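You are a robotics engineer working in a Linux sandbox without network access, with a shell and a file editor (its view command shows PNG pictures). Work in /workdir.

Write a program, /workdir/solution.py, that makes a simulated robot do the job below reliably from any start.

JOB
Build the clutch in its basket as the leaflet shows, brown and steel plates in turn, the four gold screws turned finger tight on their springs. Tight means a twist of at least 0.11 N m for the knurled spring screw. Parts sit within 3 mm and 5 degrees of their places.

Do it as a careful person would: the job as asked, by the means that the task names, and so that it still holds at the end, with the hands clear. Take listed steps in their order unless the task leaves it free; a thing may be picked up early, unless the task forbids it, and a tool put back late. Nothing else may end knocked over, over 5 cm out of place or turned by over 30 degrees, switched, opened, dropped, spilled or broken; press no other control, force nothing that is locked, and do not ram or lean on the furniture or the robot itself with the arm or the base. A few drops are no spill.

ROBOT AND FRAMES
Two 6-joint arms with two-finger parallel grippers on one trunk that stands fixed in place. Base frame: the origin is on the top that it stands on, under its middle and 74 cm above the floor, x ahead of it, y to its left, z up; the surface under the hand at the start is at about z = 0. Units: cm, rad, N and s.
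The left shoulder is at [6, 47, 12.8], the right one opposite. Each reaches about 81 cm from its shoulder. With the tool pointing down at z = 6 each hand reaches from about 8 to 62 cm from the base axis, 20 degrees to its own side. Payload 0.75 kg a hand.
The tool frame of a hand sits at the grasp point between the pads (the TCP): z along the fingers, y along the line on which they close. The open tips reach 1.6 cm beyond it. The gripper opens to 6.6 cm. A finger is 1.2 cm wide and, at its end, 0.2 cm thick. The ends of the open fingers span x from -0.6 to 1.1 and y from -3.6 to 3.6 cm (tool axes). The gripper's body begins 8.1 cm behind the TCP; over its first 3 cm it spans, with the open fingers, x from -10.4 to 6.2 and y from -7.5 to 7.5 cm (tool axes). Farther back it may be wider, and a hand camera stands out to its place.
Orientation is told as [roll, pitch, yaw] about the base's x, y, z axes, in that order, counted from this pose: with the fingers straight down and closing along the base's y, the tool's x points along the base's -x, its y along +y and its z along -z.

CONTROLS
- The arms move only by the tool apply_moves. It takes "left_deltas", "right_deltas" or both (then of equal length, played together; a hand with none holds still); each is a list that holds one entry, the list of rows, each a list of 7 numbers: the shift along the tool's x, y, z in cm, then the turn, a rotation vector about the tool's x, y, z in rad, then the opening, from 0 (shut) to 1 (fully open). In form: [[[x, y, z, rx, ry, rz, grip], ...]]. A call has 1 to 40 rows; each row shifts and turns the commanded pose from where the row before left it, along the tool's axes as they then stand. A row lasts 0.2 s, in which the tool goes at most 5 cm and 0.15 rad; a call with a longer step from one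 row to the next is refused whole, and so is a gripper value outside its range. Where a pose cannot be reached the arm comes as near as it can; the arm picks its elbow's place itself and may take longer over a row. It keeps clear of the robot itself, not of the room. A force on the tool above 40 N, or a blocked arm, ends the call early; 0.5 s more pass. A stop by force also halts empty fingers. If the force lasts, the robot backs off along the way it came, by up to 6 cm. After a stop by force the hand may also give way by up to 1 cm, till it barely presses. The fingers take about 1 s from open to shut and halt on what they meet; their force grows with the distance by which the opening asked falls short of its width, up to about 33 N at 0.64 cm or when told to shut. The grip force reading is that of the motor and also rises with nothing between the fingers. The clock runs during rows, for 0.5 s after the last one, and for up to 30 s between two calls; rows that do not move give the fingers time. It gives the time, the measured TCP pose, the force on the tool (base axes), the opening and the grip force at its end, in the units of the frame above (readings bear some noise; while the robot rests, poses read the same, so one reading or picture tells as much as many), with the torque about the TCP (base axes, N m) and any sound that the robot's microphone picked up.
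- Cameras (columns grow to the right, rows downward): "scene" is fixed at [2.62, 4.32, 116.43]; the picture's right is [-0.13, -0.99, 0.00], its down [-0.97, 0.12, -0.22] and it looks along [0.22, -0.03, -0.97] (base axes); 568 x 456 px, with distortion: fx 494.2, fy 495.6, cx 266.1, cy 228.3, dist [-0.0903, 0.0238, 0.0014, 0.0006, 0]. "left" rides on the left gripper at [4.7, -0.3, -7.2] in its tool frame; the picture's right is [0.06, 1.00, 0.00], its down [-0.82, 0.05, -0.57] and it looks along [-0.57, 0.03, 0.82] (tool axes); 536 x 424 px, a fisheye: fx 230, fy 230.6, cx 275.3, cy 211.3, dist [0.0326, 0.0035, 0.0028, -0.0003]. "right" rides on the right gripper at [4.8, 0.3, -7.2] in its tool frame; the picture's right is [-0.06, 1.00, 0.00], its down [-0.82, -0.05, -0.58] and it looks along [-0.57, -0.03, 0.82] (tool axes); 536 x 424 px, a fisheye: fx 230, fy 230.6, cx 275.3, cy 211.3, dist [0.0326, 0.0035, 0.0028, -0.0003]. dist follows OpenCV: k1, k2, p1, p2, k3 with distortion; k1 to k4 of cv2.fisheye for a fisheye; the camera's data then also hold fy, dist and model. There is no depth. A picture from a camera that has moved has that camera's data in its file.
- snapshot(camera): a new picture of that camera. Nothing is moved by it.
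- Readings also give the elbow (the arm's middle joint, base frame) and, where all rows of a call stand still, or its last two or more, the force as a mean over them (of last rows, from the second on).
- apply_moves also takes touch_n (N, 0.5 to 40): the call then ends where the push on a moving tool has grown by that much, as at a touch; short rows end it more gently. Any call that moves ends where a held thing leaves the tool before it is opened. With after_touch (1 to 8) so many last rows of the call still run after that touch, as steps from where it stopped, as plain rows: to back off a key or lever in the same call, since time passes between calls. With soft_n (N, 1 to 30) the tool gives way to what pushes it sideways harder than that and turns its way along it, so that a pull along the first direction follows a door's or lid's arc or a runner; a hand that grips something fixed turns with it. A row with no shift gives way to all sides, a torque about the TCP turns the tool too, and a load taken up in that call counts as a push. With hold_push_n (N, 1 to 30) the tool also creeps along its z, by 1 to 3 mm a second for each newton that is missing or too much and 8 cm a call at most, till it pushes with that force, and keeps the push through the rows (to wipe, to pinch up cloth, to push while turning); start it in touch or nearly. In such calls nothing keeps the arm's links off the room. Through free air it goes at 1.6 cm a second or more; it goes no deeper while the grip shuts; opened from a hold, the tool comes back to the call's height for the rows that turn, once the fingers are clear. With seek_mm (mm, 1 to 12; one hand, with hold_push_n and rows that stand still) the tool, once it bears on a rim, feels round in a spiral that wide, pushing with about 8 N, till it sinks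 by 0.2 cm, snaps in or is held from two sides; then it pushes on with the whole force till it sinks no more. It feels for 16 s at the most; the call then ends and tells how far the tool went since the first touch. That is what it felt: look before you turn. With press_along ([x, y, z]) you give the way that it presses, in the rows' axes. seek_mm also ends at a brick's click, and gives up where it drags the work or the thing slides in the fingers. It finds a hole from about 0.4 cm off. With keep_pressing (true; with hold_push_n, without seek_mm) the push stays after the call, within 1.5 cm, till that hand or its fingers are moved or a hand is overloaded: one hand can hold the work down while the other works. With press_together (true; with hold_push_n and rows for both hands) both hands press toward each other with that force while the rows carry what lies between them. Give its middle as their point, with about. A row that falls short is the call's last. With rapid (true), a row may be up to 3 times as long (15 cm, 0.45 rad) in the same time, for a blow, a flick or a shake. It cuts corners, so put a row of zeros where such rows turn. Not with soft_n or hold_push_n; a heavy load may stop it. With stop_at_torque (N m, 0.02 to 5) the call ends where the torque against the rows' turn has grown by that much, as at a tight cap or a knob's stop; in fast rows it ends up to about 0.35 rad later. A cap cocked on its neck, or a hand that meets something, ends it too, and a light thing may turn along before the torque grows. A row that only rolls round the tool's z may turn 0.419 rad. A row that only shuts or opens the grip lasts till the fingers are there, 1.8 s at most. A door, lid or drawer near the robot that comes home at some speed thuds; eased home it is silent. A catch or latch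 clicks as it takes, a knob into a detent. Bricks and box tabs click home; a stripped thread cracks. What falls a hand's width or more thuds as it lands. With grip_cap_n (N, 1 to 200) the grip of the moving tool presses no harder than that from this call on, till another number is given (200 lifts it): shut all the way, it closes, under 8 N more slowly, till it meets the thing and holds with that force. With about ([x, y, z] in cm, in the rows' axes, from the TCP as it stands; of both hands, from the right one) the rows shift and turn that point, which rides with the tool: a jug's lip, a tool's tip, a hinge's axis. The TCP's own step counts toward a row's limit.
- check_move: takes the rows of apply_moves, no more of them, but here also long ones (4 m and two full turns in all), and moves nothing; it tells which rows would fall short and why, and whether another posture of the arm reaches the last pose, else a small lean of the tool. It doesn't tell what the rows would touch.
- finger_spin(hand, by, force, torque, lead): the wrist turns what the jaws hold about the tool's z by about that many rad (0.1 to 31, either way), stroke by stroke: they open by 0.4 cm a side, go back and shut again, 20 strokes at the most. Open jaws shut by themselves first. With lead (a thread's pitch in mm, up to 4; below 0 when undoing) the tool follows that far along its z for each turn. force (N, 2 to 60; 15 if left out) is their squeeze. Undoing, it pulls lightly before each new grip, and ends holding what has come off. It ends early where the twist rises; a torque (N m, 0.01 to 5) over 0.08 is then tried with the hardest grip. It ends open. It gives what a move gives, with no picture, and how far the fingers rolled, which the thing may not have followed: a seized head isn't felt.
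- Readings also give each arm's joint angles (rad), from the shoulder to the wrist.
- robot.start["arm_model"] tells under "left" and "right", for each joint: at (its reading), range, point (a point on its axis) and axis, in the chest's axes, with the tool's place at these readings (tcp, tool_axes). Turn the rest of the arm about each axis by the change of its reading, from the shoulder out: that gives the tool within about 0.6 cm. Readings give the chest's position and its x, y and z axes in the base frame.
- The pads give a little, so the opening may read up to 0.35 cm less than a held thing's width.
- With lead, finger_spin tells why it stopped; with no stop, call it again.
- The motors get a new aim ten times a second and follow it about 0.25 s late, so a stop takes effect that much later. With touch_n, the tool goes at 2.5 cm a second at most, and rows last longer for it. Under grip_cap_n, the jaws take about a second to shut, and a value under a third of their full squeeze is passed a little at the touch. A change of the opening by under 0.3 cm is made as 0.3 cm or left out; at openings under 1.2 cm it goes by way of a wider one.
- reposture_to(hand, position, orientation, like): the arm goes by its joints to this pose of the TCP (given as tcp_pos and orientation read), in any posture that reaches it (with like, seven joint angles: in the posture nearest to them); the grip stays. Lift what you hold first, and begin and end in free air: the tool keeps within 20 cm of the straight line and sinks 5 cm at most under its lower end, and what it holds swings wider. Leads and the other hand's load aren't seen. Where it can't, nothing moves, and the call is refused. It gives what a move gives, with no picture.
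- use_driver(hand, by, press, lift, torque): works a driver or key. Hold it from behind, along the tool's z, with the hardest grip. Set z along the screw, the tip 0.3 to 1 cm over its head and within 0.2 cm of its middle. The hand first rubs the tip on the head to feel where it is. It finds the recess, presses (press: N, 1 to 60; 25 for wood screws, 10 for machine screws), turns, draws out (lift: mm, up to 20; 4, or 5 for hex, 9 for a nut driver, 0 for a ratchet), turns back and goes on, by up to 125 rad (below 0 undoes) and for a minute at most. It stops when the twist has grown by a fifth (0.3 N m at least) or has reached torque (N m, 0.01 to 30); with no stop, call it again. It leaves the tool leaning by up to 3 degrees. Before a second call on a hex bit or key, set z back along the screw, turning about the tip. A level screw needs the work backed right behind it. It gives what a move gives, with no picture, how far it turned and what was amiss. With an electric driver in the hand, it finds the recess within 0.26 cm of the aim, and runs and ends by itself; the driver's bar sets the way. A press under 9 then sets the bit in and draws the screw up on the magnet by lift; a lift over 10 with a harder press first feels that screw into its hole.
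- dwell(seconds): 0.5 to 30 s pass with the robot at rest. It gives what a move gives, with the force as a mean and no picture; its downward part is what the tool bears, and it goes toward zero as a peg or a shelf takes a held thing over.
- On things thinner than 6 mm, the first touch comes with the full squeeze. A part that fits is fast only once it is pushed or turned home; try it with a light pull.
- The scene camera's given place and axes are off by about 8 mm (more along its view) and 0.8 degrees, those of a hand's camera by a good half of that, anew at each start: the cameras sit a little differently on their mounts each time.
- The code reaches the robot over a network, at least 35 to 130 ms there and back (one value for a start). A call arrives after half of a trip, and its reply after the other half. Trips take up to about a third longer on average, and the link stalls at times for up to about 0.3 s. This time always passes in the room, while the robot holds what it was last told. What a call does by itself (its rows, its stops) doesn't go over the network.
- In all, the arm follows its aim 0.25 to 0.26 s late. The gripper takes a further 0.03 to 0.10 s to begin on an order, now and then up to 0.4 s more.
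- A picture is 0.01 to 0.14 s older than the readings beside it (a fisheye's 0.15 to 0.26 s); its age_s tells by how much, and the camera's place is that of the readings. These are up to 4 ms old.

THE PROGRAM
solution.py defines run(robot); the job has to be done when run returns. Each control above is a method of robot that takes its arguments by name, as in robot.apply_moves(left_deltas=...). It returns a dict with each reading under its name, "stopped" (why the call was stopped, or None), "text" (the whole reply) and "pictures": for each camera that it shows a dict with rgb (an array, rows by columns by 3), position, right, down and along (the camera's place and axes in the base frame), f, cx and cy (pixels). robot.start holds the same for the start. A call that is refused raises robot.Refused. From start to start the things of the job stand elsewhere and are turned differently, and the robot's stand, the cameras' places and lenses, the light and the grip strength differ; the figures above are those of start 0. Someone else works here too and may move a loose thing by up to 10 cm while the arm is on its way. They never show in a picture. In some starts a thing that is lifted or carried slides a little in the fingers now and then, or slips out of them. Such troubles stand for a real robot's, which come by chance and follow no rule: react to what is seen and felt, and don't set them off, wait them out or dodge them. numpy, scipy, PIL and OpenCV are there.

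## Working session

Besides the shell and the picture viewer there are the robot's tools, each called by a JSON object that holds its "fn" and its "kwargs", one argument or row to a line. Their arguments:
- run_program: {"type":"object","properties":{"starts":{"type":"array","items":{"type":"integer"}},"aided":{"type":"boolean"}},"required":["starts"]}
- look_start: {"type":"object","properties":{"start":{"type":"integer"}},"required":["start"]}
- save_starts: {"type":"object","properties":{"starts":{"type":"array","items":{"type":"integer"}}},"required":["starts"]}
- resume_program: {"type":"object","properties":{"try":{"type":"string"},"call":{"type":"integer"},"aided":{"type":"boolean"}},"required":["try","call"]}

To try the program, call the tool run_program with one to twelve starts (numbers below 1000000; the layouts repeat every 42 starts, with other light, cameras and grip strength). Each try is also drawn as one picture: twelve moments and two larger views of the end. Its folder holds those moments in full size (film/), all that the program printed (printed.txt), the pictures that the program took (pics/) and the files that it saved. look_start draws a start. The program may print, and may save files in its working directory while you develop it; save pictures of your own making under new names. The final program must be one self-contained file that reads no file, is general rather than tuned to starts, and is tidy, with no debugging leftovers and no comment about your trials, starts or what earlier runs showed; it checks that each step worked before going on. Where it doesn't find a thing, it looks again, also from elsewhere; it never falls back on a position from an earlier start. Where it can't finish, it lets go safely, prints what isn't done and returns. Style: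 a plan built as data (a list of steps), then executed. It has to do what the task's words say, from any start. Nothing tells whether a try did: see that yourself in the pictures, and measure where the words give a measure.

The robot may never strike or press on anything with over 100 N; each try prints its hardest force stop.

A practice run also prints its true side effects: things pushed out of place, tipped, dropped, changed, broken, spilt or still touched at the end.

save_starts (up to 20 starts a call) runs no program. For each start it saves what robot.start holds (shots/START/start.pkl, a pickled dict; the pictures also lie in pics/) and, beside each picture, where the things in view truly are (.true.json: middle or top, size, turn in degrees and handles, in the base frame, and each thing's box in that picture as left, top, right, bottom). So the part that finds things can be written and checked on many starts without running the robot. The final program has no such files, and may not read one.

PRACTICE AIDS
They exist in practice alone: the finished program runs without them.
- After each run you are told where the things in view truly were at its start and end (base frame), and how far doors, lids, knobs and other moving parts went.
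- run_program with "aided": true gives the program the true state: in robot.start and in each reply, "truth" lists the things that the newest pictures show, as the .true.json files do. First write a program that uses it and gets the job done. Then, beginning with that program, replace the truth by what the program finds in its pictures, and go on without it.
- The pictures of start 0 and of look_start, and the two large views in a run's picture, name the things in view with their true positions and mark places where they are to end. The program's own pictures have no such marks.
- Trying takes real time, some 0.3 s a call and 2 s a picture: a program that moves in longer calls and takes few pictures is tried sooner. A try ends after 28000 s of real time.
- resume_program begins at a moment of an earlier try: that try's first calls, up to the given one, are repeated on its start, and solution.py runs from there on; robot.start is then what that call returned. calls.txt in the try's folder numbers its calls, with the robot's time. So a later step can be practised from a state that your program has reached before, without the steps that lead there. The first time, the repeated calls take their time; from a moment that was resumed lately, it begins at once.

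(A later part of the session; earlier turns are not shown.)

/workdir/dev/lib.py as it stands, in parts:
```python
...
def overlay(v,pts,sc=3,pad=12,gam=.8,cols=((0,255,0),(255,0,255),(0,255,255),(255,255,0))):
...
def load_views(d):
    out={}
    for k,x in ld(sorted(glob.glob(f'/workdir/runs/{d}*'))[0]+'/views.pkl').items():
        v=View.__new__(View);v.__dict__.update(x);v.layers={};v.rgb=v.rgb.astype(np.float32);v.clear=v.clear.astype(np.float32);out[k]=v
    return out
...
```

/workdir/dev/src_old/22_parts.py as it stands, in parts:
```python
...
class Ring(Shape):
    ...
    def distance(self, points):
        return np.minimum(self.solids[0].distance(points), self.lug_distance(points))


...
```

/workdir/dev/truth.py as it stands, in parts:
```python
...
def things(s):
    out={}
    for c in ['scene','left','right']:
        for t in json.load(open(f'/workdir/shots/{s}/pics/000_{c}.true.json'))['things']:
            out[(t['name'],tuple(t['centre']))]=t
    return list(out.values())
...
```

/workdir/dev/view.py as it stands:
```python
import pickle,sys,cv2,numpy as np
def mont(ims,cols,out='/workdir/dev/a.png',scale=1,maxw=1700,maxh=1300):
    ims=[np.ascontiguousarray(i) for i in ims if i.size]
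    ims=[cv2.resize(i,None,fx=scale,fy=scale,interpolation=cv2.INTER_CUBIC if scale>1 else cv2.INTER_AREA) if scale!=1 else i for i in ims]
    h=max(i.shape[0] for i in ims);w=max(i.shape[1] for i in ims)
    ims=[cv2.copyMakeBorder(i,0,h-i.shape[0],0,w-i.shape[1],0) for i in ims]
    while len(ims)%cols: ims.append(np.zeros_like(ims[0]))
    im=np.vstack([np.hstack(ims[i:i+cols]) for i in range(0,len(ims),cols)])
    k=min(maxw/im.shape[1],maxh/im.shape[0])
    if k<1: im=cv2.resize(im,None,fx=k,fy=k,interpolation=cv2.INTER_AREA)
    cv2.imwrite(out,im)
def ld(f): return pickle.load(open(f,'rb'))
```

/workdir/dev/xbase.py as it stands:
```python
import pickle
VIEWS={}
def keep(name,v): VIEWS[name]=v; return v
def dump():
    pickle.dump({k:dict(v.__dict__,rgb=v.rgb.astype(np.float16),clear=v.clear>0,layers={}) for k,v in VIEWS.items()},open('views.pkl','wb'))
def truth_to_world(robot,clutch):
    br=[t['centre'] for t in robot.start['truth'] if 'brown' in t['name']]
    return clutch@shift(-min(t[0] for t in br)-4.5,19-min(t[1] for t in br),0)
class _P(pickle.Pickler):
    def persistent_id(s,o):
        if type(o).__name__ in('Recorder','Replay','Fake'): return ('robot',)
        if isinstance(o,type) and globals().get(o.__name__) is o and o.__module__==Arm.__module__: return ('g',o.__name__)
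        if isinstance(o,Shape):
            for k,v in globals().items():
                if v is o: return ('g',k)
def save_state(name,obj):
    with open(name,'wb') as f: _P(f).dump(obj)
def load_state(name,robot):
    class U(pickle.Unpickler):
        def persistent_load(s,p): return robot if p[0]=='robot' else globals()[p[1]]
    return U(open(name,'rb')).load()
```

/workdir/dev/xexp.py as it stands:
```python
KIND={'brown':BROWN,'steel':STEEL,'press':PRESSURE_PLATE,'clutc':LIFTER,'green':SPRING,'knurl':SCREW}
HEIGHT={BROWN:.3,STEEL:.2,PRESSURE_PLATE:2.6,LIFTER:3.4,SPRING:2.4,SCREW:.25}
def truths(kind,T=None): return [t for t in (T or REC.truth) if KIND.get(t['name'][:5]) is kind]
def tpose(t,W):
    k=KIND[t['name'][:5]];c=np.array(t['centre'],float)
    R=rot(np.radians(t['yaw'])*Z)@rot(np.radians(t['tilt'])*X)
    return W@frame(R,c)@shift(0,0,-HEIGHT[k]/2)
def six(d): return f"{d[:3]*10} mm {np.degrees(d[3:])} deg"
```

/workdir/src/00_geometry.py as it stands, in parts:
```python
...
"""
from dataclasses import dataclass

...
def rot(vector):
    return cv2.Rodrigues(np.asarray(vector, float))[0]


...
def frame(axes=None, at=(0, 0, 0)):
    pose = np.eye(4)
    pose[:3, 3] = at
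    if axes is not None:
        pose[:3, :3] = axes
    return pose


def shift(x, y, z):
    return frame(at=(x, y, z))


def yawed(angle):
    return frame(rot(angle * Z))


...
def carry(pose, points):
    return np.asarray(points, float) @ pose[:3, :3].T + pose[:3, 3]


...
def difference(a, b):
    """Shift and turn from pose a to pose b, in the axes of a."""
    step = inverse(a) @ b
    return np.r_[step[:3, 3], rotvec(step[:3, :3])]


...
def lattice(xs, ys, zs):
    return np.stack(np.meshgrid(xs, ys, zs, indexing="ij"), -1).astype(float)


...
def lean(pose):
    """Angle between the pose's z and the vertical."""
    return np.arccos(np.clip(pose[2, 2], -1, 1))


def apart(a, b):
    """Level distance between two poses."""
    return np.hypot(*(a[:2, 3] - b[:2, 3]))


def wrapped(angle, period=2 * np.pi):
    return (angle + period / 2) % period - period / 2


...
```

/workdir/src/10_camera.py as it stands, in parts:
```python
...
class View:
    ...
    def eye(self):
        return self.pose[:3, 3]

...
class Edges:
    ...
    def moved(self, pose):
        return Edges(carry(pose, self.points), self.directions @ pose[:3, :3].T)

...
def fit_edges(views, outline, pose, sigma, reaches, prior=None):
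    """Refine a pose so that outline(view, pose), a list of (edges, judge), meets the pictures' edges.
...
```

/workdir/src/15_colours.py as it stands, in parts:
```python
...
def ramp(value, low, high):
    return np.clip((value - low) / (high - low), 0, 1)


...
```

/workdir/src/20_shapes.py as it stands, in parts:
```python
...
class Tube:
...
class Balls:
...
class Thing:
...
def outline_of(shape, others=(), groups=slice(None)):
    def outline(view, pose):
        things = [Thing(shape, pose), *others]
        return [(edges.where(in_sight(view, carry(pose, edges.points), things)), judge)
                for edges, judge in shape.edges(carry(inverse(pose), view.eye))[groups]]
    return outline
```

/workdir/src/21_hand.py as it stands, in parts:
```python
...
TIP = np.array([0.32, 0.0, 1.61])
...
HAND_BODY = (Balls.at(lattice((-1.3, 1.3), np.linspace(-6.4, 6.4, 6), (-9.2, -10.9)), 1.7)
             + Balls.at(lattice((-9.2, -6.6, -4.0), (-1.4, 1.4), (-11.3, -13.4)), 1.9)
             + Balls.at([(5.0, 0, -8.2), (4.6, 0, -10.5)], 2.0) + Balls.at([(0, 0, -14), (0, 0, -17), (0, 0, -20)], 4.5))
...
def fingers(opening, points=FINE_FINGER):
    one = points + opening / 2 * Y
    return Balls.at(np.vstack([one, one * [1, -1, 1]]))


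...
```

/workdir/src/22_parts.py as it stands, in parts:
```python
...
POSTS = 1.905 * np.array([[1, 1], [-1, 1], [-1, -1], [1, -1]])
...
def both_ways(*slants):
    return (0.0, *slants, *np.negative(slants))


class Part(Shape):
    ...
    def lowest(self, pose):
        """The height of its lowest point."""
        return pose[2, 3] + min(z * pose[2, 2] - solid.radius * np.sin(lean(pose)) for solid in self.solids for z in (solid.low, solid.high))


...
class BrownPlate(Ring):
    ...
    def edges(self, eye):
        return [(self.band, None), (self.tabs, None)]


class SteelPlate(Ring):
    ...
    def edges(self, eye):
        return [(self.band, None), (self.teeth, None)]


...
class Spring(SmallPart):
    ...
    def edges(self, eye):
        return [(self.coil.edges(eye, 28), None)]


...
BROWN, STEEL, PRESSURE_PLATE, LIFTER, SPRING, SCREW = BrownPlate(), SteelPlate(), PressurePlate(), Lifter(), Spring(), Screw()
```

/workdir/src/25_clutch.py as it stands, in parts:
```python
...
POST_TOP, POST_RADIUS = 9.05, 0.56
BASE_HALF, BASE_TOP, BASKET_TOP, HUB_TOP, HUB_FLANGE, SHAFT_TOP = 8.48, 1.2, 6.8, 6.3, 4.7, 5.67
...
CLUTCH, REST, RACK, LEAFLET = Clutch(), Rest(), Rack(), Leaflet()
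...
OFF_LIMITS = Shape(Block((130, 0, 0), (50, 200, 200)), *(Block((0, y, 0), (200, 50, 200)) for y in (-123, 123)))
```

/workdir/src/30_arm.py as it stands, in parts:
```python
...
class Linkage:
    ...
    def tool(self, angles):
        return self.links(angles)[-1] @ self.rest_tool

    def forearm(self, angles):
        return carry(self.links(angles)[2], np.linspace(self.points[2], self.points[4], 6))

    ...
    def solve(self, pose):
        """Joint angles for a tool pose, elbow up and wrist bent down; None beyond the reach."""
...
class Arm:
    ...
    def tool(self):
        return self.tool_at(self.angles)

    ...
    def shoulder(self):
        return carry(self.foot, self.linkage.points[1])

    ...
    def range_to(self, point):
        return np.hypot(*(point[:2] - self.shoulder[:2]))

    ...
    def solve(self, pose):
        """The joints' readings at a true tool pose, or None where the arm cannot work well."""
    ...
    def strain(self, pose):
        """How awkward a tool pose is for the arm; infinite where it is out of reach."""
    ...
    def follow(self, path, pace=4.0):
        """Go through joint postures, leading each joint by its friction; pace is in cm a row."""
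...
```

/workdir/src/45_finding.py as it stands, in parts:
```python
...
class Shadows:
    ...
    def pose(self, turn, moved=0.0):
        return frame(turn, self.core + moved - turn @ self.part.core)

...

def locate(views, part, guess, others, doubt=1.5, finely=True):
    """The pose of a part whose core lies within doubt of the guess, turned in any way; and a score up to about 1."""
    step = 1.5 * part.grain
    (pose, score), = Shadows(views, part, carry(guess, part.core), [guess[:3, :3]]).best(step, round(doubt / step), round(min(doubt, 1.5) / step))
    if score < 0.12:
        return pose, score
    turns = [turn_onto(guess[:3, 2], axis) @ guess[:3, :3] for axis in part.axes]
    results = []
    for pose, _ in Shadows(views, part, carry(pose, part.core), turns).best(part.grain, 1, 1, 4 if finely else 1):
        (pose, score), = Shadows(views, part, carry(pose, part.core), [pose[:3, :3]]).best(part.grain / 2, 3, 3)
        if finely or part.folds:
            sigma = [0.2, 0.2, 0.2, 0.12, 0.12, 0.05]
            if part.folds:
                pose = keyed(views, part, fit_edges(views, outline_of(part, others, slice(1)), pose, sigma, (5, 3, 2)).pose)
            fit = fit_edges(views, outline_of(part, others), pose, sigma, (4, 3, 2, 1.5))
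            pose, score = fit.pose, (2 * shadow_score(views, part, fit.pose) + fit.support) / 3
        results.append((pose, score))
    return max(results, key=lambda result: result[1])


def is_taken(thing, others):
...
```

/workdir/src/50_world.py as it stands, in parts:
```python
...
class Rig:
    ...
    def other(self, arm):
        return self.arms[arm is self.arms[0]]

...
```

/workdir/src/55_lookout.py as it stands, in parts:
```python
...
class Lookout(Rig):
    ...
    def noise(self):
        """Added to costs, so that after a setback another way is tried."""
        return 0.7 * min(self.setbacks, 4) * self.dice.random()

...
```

View /workdir/dev/a.png

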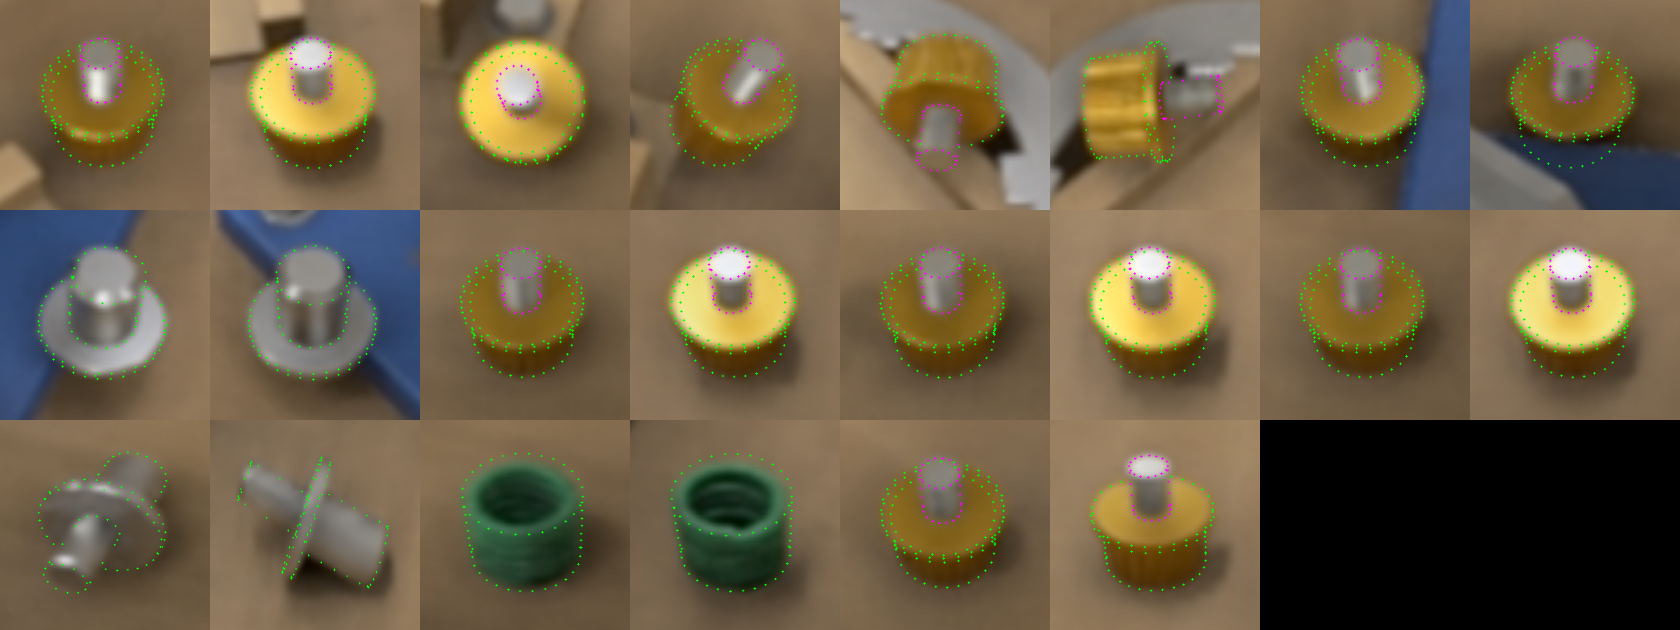

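```bash
cd /workdir/dev; cat > t3.py <<'E'
from lib import *
exec(open('xbase.py').read());exec(open('xexp.py').read())
for d in sys.argv[1:]:
    dd=glob.glob(f'/workdir/runs/{d}*')[0];V=load_views(d);L=load_state(dd+'/end.pkl',None)
    for a in L.arms: print(a.side,np.degrees(a.errors[:6]),a.errors[6:9],np.degrees(a.errors[9:12]),a.errors[12:15],np.degrees(a.errors[15:]))
    for k in [k for k in V if k.startswith('close') and k.endswith('_0')]:
        vs=[V[k],V[k[:-1]+'1']];p=[p for p in KIND.values() if p.name in k][0];P=vs[0].guess
        if 0.03<lean(P)<3.1: continue
        o=[]
        for v in vs:
            f=fit_edges([v],outline_of(p),P@yawed(np.pi/2),[1,1,1,.001,.001,.1],(5,3,2,1.5))
            e=v.tool[:3,:3].T@(f.pose[:3,3]-P[:3,3]);o.append(f'{e} s{f.support:.2f} q{v.angles}')
        print(k[5:-2][:9],P[:2,3],'\n   ',o[0],'\n   ',o[1])
E
python t3.py 019_start30
```

```text
right [-0.    -0.073 -0.78   1.68  -1.023 -1.497] [0.    0.    0.002] [-0.03   0.248 -0.   ] [-0.034  0.024  0.016] [-0.129 -0.02  -0.006]
left [-0.663 -0.138 -0.232  0.411 -0.357 -2.416] [-0.506  0.047  0.012] [-0.259  0.411  0.047] [-0.006  0.003 -0.031] [ 0.164 -0.06   0.01 ]
0_screw [ 38.849 -40.424] 
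    [-0.226 -0.067  0.037] s0.78 q[ 0.184 -0.32   2.359 -0.022  0.733  0.01 ] 
    [-0.094 -0.085 -0.089] s0.75 q[-0.089  0.075  1.936  0.367  1.303 -1.969]
2_screw [ 53.691 -34.086] 
    [-0.303 -0.017  0.02 ] s0.78 q[ 0.25   0.184  1.788 -0.031  0.809  0.002] 
    [-0.15  -0.13  -0.069] s0.76 q[ 0.064  0.576  1.175  0.366  1.508 -1.782]
3_screw [ 42.049 -29.594] 
    [-0.218 -0.012  0.01 ] s0.76 q[ 0.435 -0.104  2.143 -0.037  0.733  0.001] 
    [-0.152 -0.047 -0.055] s0.77 q[ 0.204  0.257  1.676  0.374  1.352 -1.899]
6_spring [ 52.985 -22.692] 
    [-0.329  0.034  0.796] s0.83 q[ 0.467  0.289  1.617 -0.044  0.876  0.017] 
    [-0.196 -0.097  1.602] s0.69 q[ 0.282  0.721  0.891  0.377  1.627 -1.74 ]
7_steel p [ 28.847 -18.716] 
    [-0.099 -0.051  0.165] s0.94 q[ 0.882 -0.408  2.224 -0.046  0.947  0.013] 
    [-0.021 -0.02   0.095] s0.99 q[ 0.546  0.125  1.66   0.356  1.529 -1.942]
9_screw [48.219 -4.735] 
    [-0.18  -0.005  0.069] s0.73 q[ 0.772  0.529  1.255 -0.039  1.002  0.013] 
    [-0.221 -0.046  0.226] s0.84 q[ 0.499  0.71   1.046  0.631  1.297 -1.453]
12_brown  [44.494 19.431] 
    [ 0.001 -0.028  0.024] s0.91 q[ 0.65   0.037  1.796 -0.025  0.916  0.054] 
    [-0.029  0.038  0.061] s0.97 q[ 0.397  0.5    1.136  0.369  1.607 -1.759]
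```

```bash
cd /workdir/dev; cat > t3.py <<'E'
from lib import *
V=load_views('012');V2=load_views('019_start30');ims=[]
vs=[(V[k],V[k].fit) for k in('spring0_pre','spring1_pre','spring0_held','spring1_held','spring0_al0','spring1_al0')]+[(V2[k],V2[k].guess) for k in V2 if 'spring' in k]
for v,P in vs:
    f=fit_edges([v],outline_of(SPRING),P,[.3,.3,.02,.001,.001,.001],(5,3,2,1.5))
    ims.append(cv2.resize(overlay(v,[carry(f.pose,e.points) for e,_ in outline_of(SPRING)(v,f.pose)],8,8,.6),(380,440)))
mont(ims,4)
E
python t3.py
```

```text
(no output)
```

View /workdir/dev/a.png

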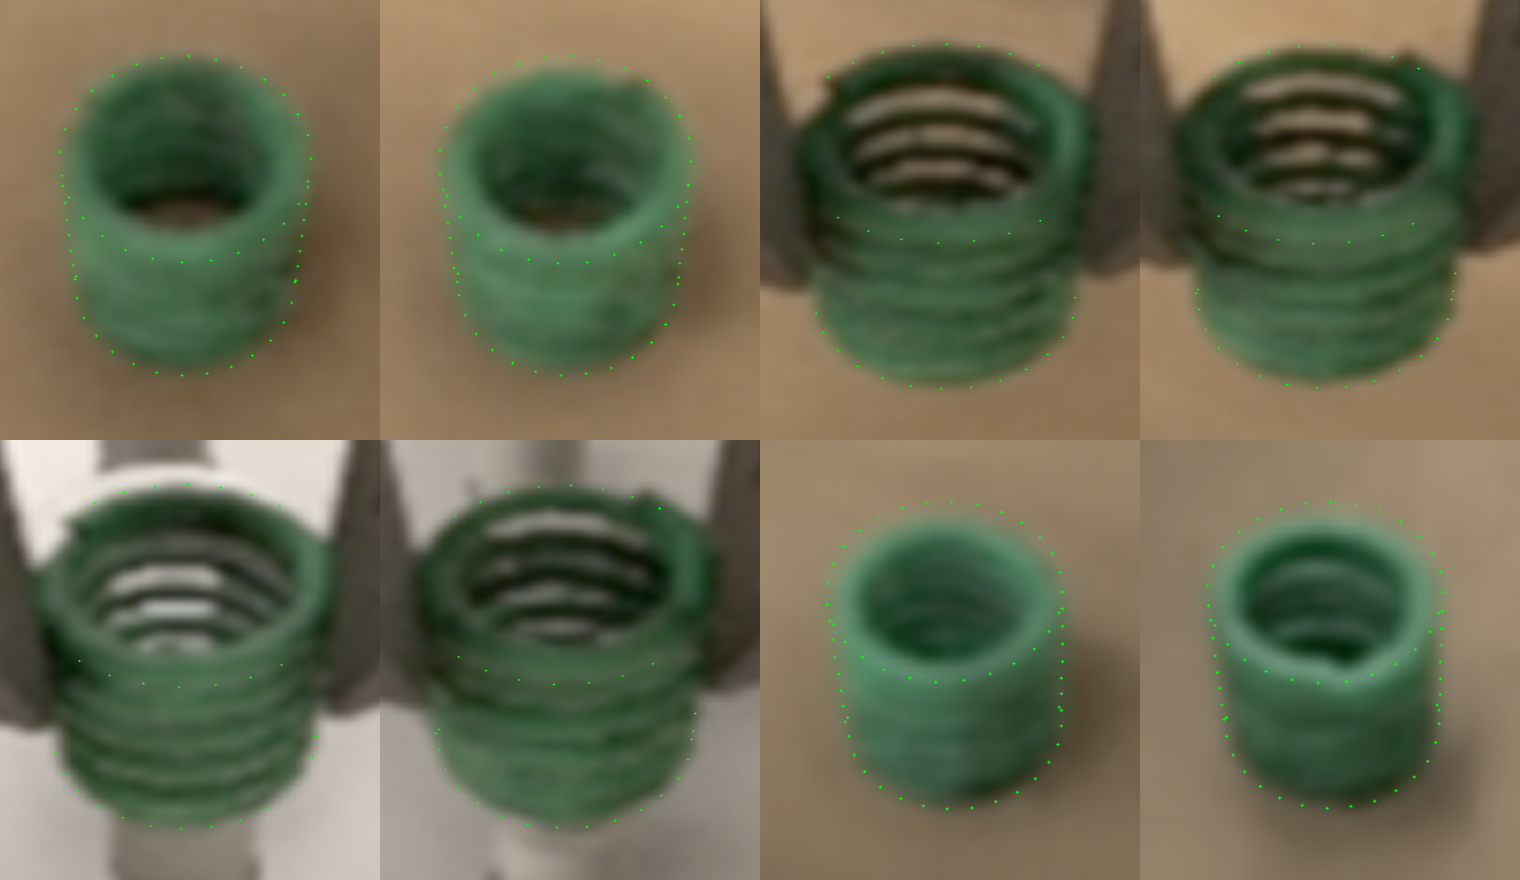

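```bash
cd /workdir; python - <<'E'
s=open('src/22_parts.py').read()
s=s.replace("        return [(self.coil.edges(eye, 28), None)]","        return [(Tube(0.855, 0.11, 2.24).edges(eye, 28), None)]")
open('src/22_parts.py','w').write(s)
s=open('src/45_finding.py').read()
s=s.replace('''        results.append((pose, score))
    return max(results, key=lambda result: result[1])
''','''        results.append((pose, score))
    pose, score = max(results, key=lambda result: result[1])
    return (agreed(views, part, pose, others) if finely else pose), score
''')
s=s.replace('''def locate(''','''def agreed(views, part, pose, others):
    """Each picture is a little off by itself, so the place is the mean of what they show singly."""
    depth = 0.02 if part is SPRING else 0.5
    fits = [fit_edges([view], outline_of(part, others), pose, [0.4, 0.4, depth, 0.01, 0.01, 0.01], (3, 2, 1.5)) for view in views]
    weights = [np.linalg.inv(fit.covariance[:3, :3] + 0.12 ** 2 * np.eye(3)) for fit in fits]
    return pose @ frame(at=np.linalg.solve(sum(weights), sum(weight @ difference(pose, fit.pose)[:3] for weight, fit in zip(weights, fits))))


def locate(''')
open('src/45_finding.py','w').write(s)
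E
cat > src/60_planning.py <<'E'
# ---------------------------------------------------------------- choosing grips and routes

APPROACH, LET_GO, HOVER, OVER_ALL = 3.5, 0.7, 0.5, 11.2


@dataclass(eq=False)
class Insert:
    """Put a part in: its origin's place in the clutch, the height at which it meets its guide, heights to let go at."""
    name: str
    part: Part
    seat: tuple
    entry: float
    releases: tuple
    play: float
    slant: float = 0.95

    def at(self, z):
        return shift(*self.seat[:2], z)

    @property
    def over(self):
        return OVER_ALL - self.part.lowest(np.eye(4))


@dataclass
class Take:
    arm: Arm
    grip: Grip
    pose: np.ndarray
    opening: float


def cheapest(options, surcharge, most=np.inf):
    """Of (cost, choice) pairs, the best once surcharge(choice), a costly (cost, result), is added."""
    best = (np.inf, None)
    for count, (cost, choice) in enumerate(sorted(options, key=lambda option: option[0])):
        if cost + 0.25 >= best[0] or count >= most:
            break
        more, result = surcharge(choice)
        if cost + more < best[0]:
            best = (cost + more, result)
    return best


def slope(tool):
    return np.pi - lean(tool)


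def backed(tool, by):
    return tool @ shift(0, 0, -by)


class Planner(Lookout):
    """Each method gives the cost of the best way and that way; the cost is infinite where there is none."""

    def crowding(self, arm, tool, opening, skip=None, on_table=False, wanted=0.6):
        """What it costs that the hand comes near to things."""
        angles = arm.solve(tool)
        if angles is None:
            return np.inf
        balls = (fingers(opening) + HAND_BODY).moved(tool) + Balls.at(arm.linkage.forearm(angles), 5.5).moved(arm.foot)
        gaps = self.world.gaps(balls, skip).min(1)[int(on_table):]
        return np.inf if gaps.min() < wanted / 15 else 3 * np.sum(ramp(gaps, wanted, 0) ** 2)

    def awkwardness(self, arm, tool, steepest=1.0):
        return arm.strain(tool) + 2 * slope(tool) ** 2 + self.noise() if slope(tool) < steepest else np.inf

    def placing(self, arm, step, grip_pose, width):
        """The turn of the part in its seat, and the height at which to let go."""
        def tool(turn, z):
            return self.world.clutch.pose @ step.at(z) @ turn @ grip_pose

        def surcharge(turn):
            way_down = arm.strain(tool(turn, step.over)) / 3 + self.crowding(arm, tool(turn, step.entry + 1.5), width)
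            heights = [(way_down + 0.7 * k, z) for k, z in enumerate(step.releases)]
            return cheapest(heights, lambda z: (self.crowding(arm, tool(turn, z), width + LET_GO), (turn, z)))

        return cheapest([(self.awkwardness(arm, tool(turn, step.entry), step.slant), turn) for turn in step.part.symmetries], surcharge)

    def taking(self, thing, onward):
        """How to pick a thing up; onward(arm, grip) is the cost of what is to follow."""
        onward = cache(onward)

        def surcharge(take):
            tool = thing.pose @ take.pose

            def nearness(opening):
                costs = (self.crowding(take.arm, backed(tool, back), opening, thing, take.grip.on_table) / (1 + back) for back in (0, 1.2, APPROACH))
                return sum(costs), replace(take, opening=opening)

            if take.grip.on_table and carry(tool, TIP)[2] > 0.25:
                return np.inf, None
            cost, best = cheapest([(cost, take.grip.width + gap) for cost, gap in ((0, 1.6), (0.8, 1.0), (3, 0.6))], nearness)
            return (cost + onward(take.arm, take.grip) if best else cost), best

        arms = [arm for arm in self.arms if arm.range_to(thing.core) < 80]
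        takes = [Take(arm, grip, turn @ grip.pose, 0) for arm in arms for grip in thing.shape.grips for turn in thing.shape.symmetries]
        return cheapest([(take.grip.cost + self.awkwardness(take.arm, thing.pose @ take.pose), take) for take in takes], surcharge)

    def final_grips(self, arm, step):
        """The best grips with which an arm can put the part in."""
        grips = sorted((grip for grip in step.part.grips if grip.upper), key=lambda grip: grip.cost)
        costs = ((grip.cost + self.placing(arm, step, grip.pose, grip.width)[0], grip) for grip in grips)
        return sorted(islice((entry for entry in costs if entry[0] < np.inf), 5), key=lambda entry: entry[0])[:2]

    def meeting(self, giver, grip_pose, width, final_grips):
        """Where the giver is to hold out the part, and how the other arm takes it."""
        taker, holding = self.other(giver), (fingers(width + 1) + HAND_BODY).moved(grip_pose)
        takes = []
        for (cost, grip), turn in product(final_grips, np.arange(8) * np.pi / 4):
            pose = yawed(turn + np.arctan2(-grip_pose[0, 1], grip_pose[1, 1])) @ grip.pose
            hand = fingers(grip.width + 1.8) + HAND_BODY
            gap = min(np.min(holding.distance(hand.moved(backed(pose, back)).centres) - hand.radii) for back in (0, 2))
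            if gap > 0.3:
                takes.append((cost + 2 * ramp(gap, 1.0, 0.3), Take(taker, grip, pose, grip.width + 1.8)))

        def room(arm, tool, opening):
            return self.crowding(arm, tool, opening, wanted=6) + self.crowding(arm, backed(tool, 6), opening, wanted=6)

        def surcharge(pose):
            cost, take = cheapest([(cost + taker.strain(pose @ take.pose), take) for cost, take in takes],
                                  lambda take: (room(taker, pose @ take.pose, take.opening), take), 3)
            return cost + room(giver, pose @ grip_pose, width) if take else cost, (pose, take)

        toward = np.sign(taker.shoulder[1]) * np.pi / 2
        turns = [rot((toward + turn) * Z) @ rot((np.pi / 2 - rise) * Y) @ rot(roll * Z)
                 for turn in both_ways(0.4, 0.8) for rise in (0, 0.5, 1.0) for roll in np.arange(8) * np.pi / 4] if takes else []
        poses = [frame(turn, place) for turn in turns for place in lattice((20, 30, 40), (-10, 0, 10), (17, 24)).reshape(-1, 3)]
        least = min((cost for cost, _ in takes), default=0)
        cost, way = cheapest([(giver.strain(pose @ grip_pose) + 0.06 * pose[2, 3] + (apart(pose, self.world.clutch.pose) < 8) + least + self.noise(), pose)
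                              for pose in poses], surcharge, 150)
        return cost - least, way

    def direct(self, step, thing):
        return self.taking(thing, lambda arm, grip: self.placing(arm, step, grip.pose, grip.width)[0] if grip.upper else np.inf)

    def hand_to_hand(self, step, thing):
        if not isinstance(thing.shape, SmallPart):
            return np.inf, None
        final_grips = {arm: self.final_grips(self.other(arm), step) for arm in self.arms}
        onward = {arm: min((cost for cost, _ in grips), default=np.inf) for arm, grips in final_grips.items()}
        return self.taking(thing, lambda arm, grip: np.inf if grip.upper else onward[arm])

    def layings(self, arm, part, grip_pose, width, skip=None):
        """Free places on the table for a held part, the handiest for both arms first."""
        spots = lattice(np.arange(9, 54, 3), np.arange(-42, 43, 3), [0.8]).reshape(-1, 3)
        free = self.world.gaps(Balls.at(spots, part.solids[0].radius + 2), skip)[1:].min(0)
        options = []
        for rank, stance in enumerate(part.stances):
            posture = min((frame(rot(stance * Y)) @ turn for turn in part.symmetries), key=lambda posture: slope(posture @ grip_pose))
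            posture = frame(at=-carry(posture, part.core) * [1, 1, 0] - part.lowest(posture) * Z) @ posture
            if slope(posture @ grip_pose) < 0.95:
                options += [(0.15 * max(each.range_to(spot) for each in self.arms) + 3 * rank + ramp(room, 2, 0) + self.noise(), spot, posture)
                            for spot, room in zip(spots, free) if room > 0]
        used = []
        for _, spot, posture in sorted(options, key=lambda option: option[0]):
            if all(np.linalg.norm(spot - earlier) > 5 for earlier in used):
                poses = [shift(*spot[:2], 0) @ yawed(turn) @ posture for turn in np.arange(12) * np.pi / 6]
                cost, pose = cheapest([(self.awkwardness(arm, pose @ grip_pose), pose) for pose in poses], lambda pose: (
                    sum(self.crowding(arm, backed(shift(0, 0, 0.2) @ pose @ grip_pose, back), width + 1.4, skip, True, 1.5) for back in (0, APPROACH)), pose))
                if cost < 8:
                    used.append(spot)
                    yield pose

    def laying(self, arm, step, grip_pose, width, skip=None):
        """A place on the table from which the part can go on to its seat."""
        for pose in islice(self.layings(arm, step.part, grip_pose, width, skip), 6):
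            thing = Thing(step.part, pose)
            if self.direct(step, thing)[0] < 16 or self.hand_to_hand(step, thing)[0] < 16:
                return pose
        return None

    def by_the_table(self, step, thing):
        return self.taking(thing, lambda arm, grip: np.inf if self.laying(arm, step, grip.pose, grip.width, thing) is None else 0.0)

    def route(self, step, thing):
        """The cost, the kind of route and how to pick the thing up."""
        best = (np.inf, None, None)
        for kind, toll in ((self.direct, 0), (self.hand_to_hand, 8), (self.by_the_table, 14)):
            if toll + 2 < best[0]:
                cost, take = kind(step, thing)
                best = min(best, (cost + toll, kind, take), key=lambda way: way[0])
        return best
E
sed -i 's/^from dataclasses import dataclass/from dataclasses import dataclass, replace\nfrom functools import cache\nfrom itertools import islice, product/' src/00_geometry.py
cat > src/90_plan.py <<'E'
# ---------------------------------------------------------------- the plan

RING_RELEASES = (6.5, 6.9, 7.2)
PLAN = [
    Insert("first brown plate", BROWN, (0, 0, 4.7), BASKET_TOP, RING_RELEASES, 0.1),
    Insert("first steel plate", STEEL, (0, 0, 5.0), BASKET_TOP, RING_RELEASES, 0.1),
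    Insert("second brown plate", BROWN, (0, 0, 5.2), BASKET_TOP, RING_RELEASES, 0.1),
    Insert("second steel plate", STEEL, (0, 0, 5.5), BASKET_TOP, RING_RELEASES, 0.1),
    Insert("third brown plate", BROWN, (0, 0, 5.7), BASKET_TOP, RING_RELEASES, 0.1),
    Insert("lifter", LIFTER, (0, 0, 4.6), SHAFT_TOP, (4.9, 5.2), 0.06),
    Insert("pressure plate", PRESSURE_PLATE, (0, 0, 6.0), POST_TOP, (6.3, 7.0, 7.6), 0.07),
    *(Insert(f"spring {k}", SPRING, (*post, 6.85), POST_TOP, (7.3, 7.8), 0.07) for k, post in enumerate(POSTS, 1)),
    *(Insert(f"screw {k}", SCREW, (*post, 9.88), POST_TOP + 1.1, (9.88,), 0.06, 0.5) for k, post in enumerate(POSTS, 1))]
E
cd dev; cat > tplan.py <<'E'
from lib import *
from truth import things
exec(open('xbase.py').read());exec(open('xexp.py').read())
class Fake:
    def __init__(s,st): s.start=st
def setup(s):
    P=Planner(Fake(ld(f'../shots/{s}/start.pkl')));T=things(s);w=P.world
    br=[t['centre'] for t in T if 'brown' in t['name']];O=shift(min(t[0] for t in br)+4.5,min(t[1] for t in br)-19,0)
    w.clutch=Thing(CLUTCH,O);w.forbidden=[Thing(OFF_LIMITS,np.eye(4))]
    lf=[t for t in T if t['name']=='leaflet']
    w.fixtures+=[Thing(REST,O@shift(*p,0)) for p in((-4.5,19),(-4.5,35),(11.5,19),(-4.5,-19),(-4.5,-35))]+[Thing(RACK,O@shift(14.5,-26.8,0))]
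    w.fixtures.append(Thing(LEAFLET,(shift(*lf[0]['centre'][:2],0)@yawed(wrapped(np.radians(lf[0]['yaw']),np.pi/2)) if lf else O@shift(34,0,0))@shift(-9.65,0,0)))
    w.loose=[Thing(KIND[t['name'][:5]],tpose(t,np.eye(4))) for t in T if t['name'][:5] in KIND]
    for t in w.loose:
        if t.shape.folds: t.pose=t.pose@yawed(np.pi/2)
    return P
if __name__=='__main__':
  for s in map(int,sys.argv[1:]):
    P=setup(s);w=P.world;o=[];t0=time.time()
    for step in PLAN:
        c=[t for t in w.loose if t.shape is step.part]
        if not c: o.append('missing');continue
        t=max(c,key=lambda t:-min(a.range_to(t.core) for a in P.arms));cost,kind,take=P.route(step,t)
        o.append(f"{step.part.name[:3]}:"+(f"{kind.__name__[0]}{take.arm.side[0].upper()}{cost:.0f}" if take else f'NONE{np.round(t.core)}'))
        w.loose.remove(t);w.built.append(Thing(step.part,w.clutch.pose@shift(*step.seat)@shift(0,0,-.6*(step.part is SCREW))))
    print(s,w.clutch.pose[:2,3],' '.join(o),round(time.time()-t0),flush=True)
E
timeout 550 python tplan.py 0 19 & timeout 550 python tplan.py 7 30; wait
```

```text
7 [28.  5.] bro:dL1 ste:dR4 bro:dL1 ste:dR2 bro:dL1 lif:dL1 pre:dL0 spr:dR1 spr:dR1 spr:dR0 spr:dR0 scr:hR8 scr:hR9 scr:hR10 scr:hL8 22
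0 [33.  0.] bro:dL1 ste:dR3 bro:dL1 ste:dR3 bro:dL1 lif:dR1 pre:dL0 spr:dR0 spr:dR0 spr:dR0 spr:dR1 scr:hR8 scr:hR8 scr:hR8 scr:hL8 23
30 [33.  0.] bro:dL1 ste:dR3 bro:dL1 ste:dR3 bro:dL1 lif:hR10 pre:dL0 spr:dR0 spr:dR0 spr:dR0 spr:dL0 scr:hR8 scr:hR8 scr:hR8 scr:hR9 18
19 [ 33. -10.] bro:dL3 ste:dR2 bro:dR1 ste:dR6 bro:dL3 lif:dR1 pre:dL3 spr:dR0 spr:dR0 spr:dR0 spr:dR1 scr:hR14 scr:hR11 scr:hR10 scr:hR14 27
```

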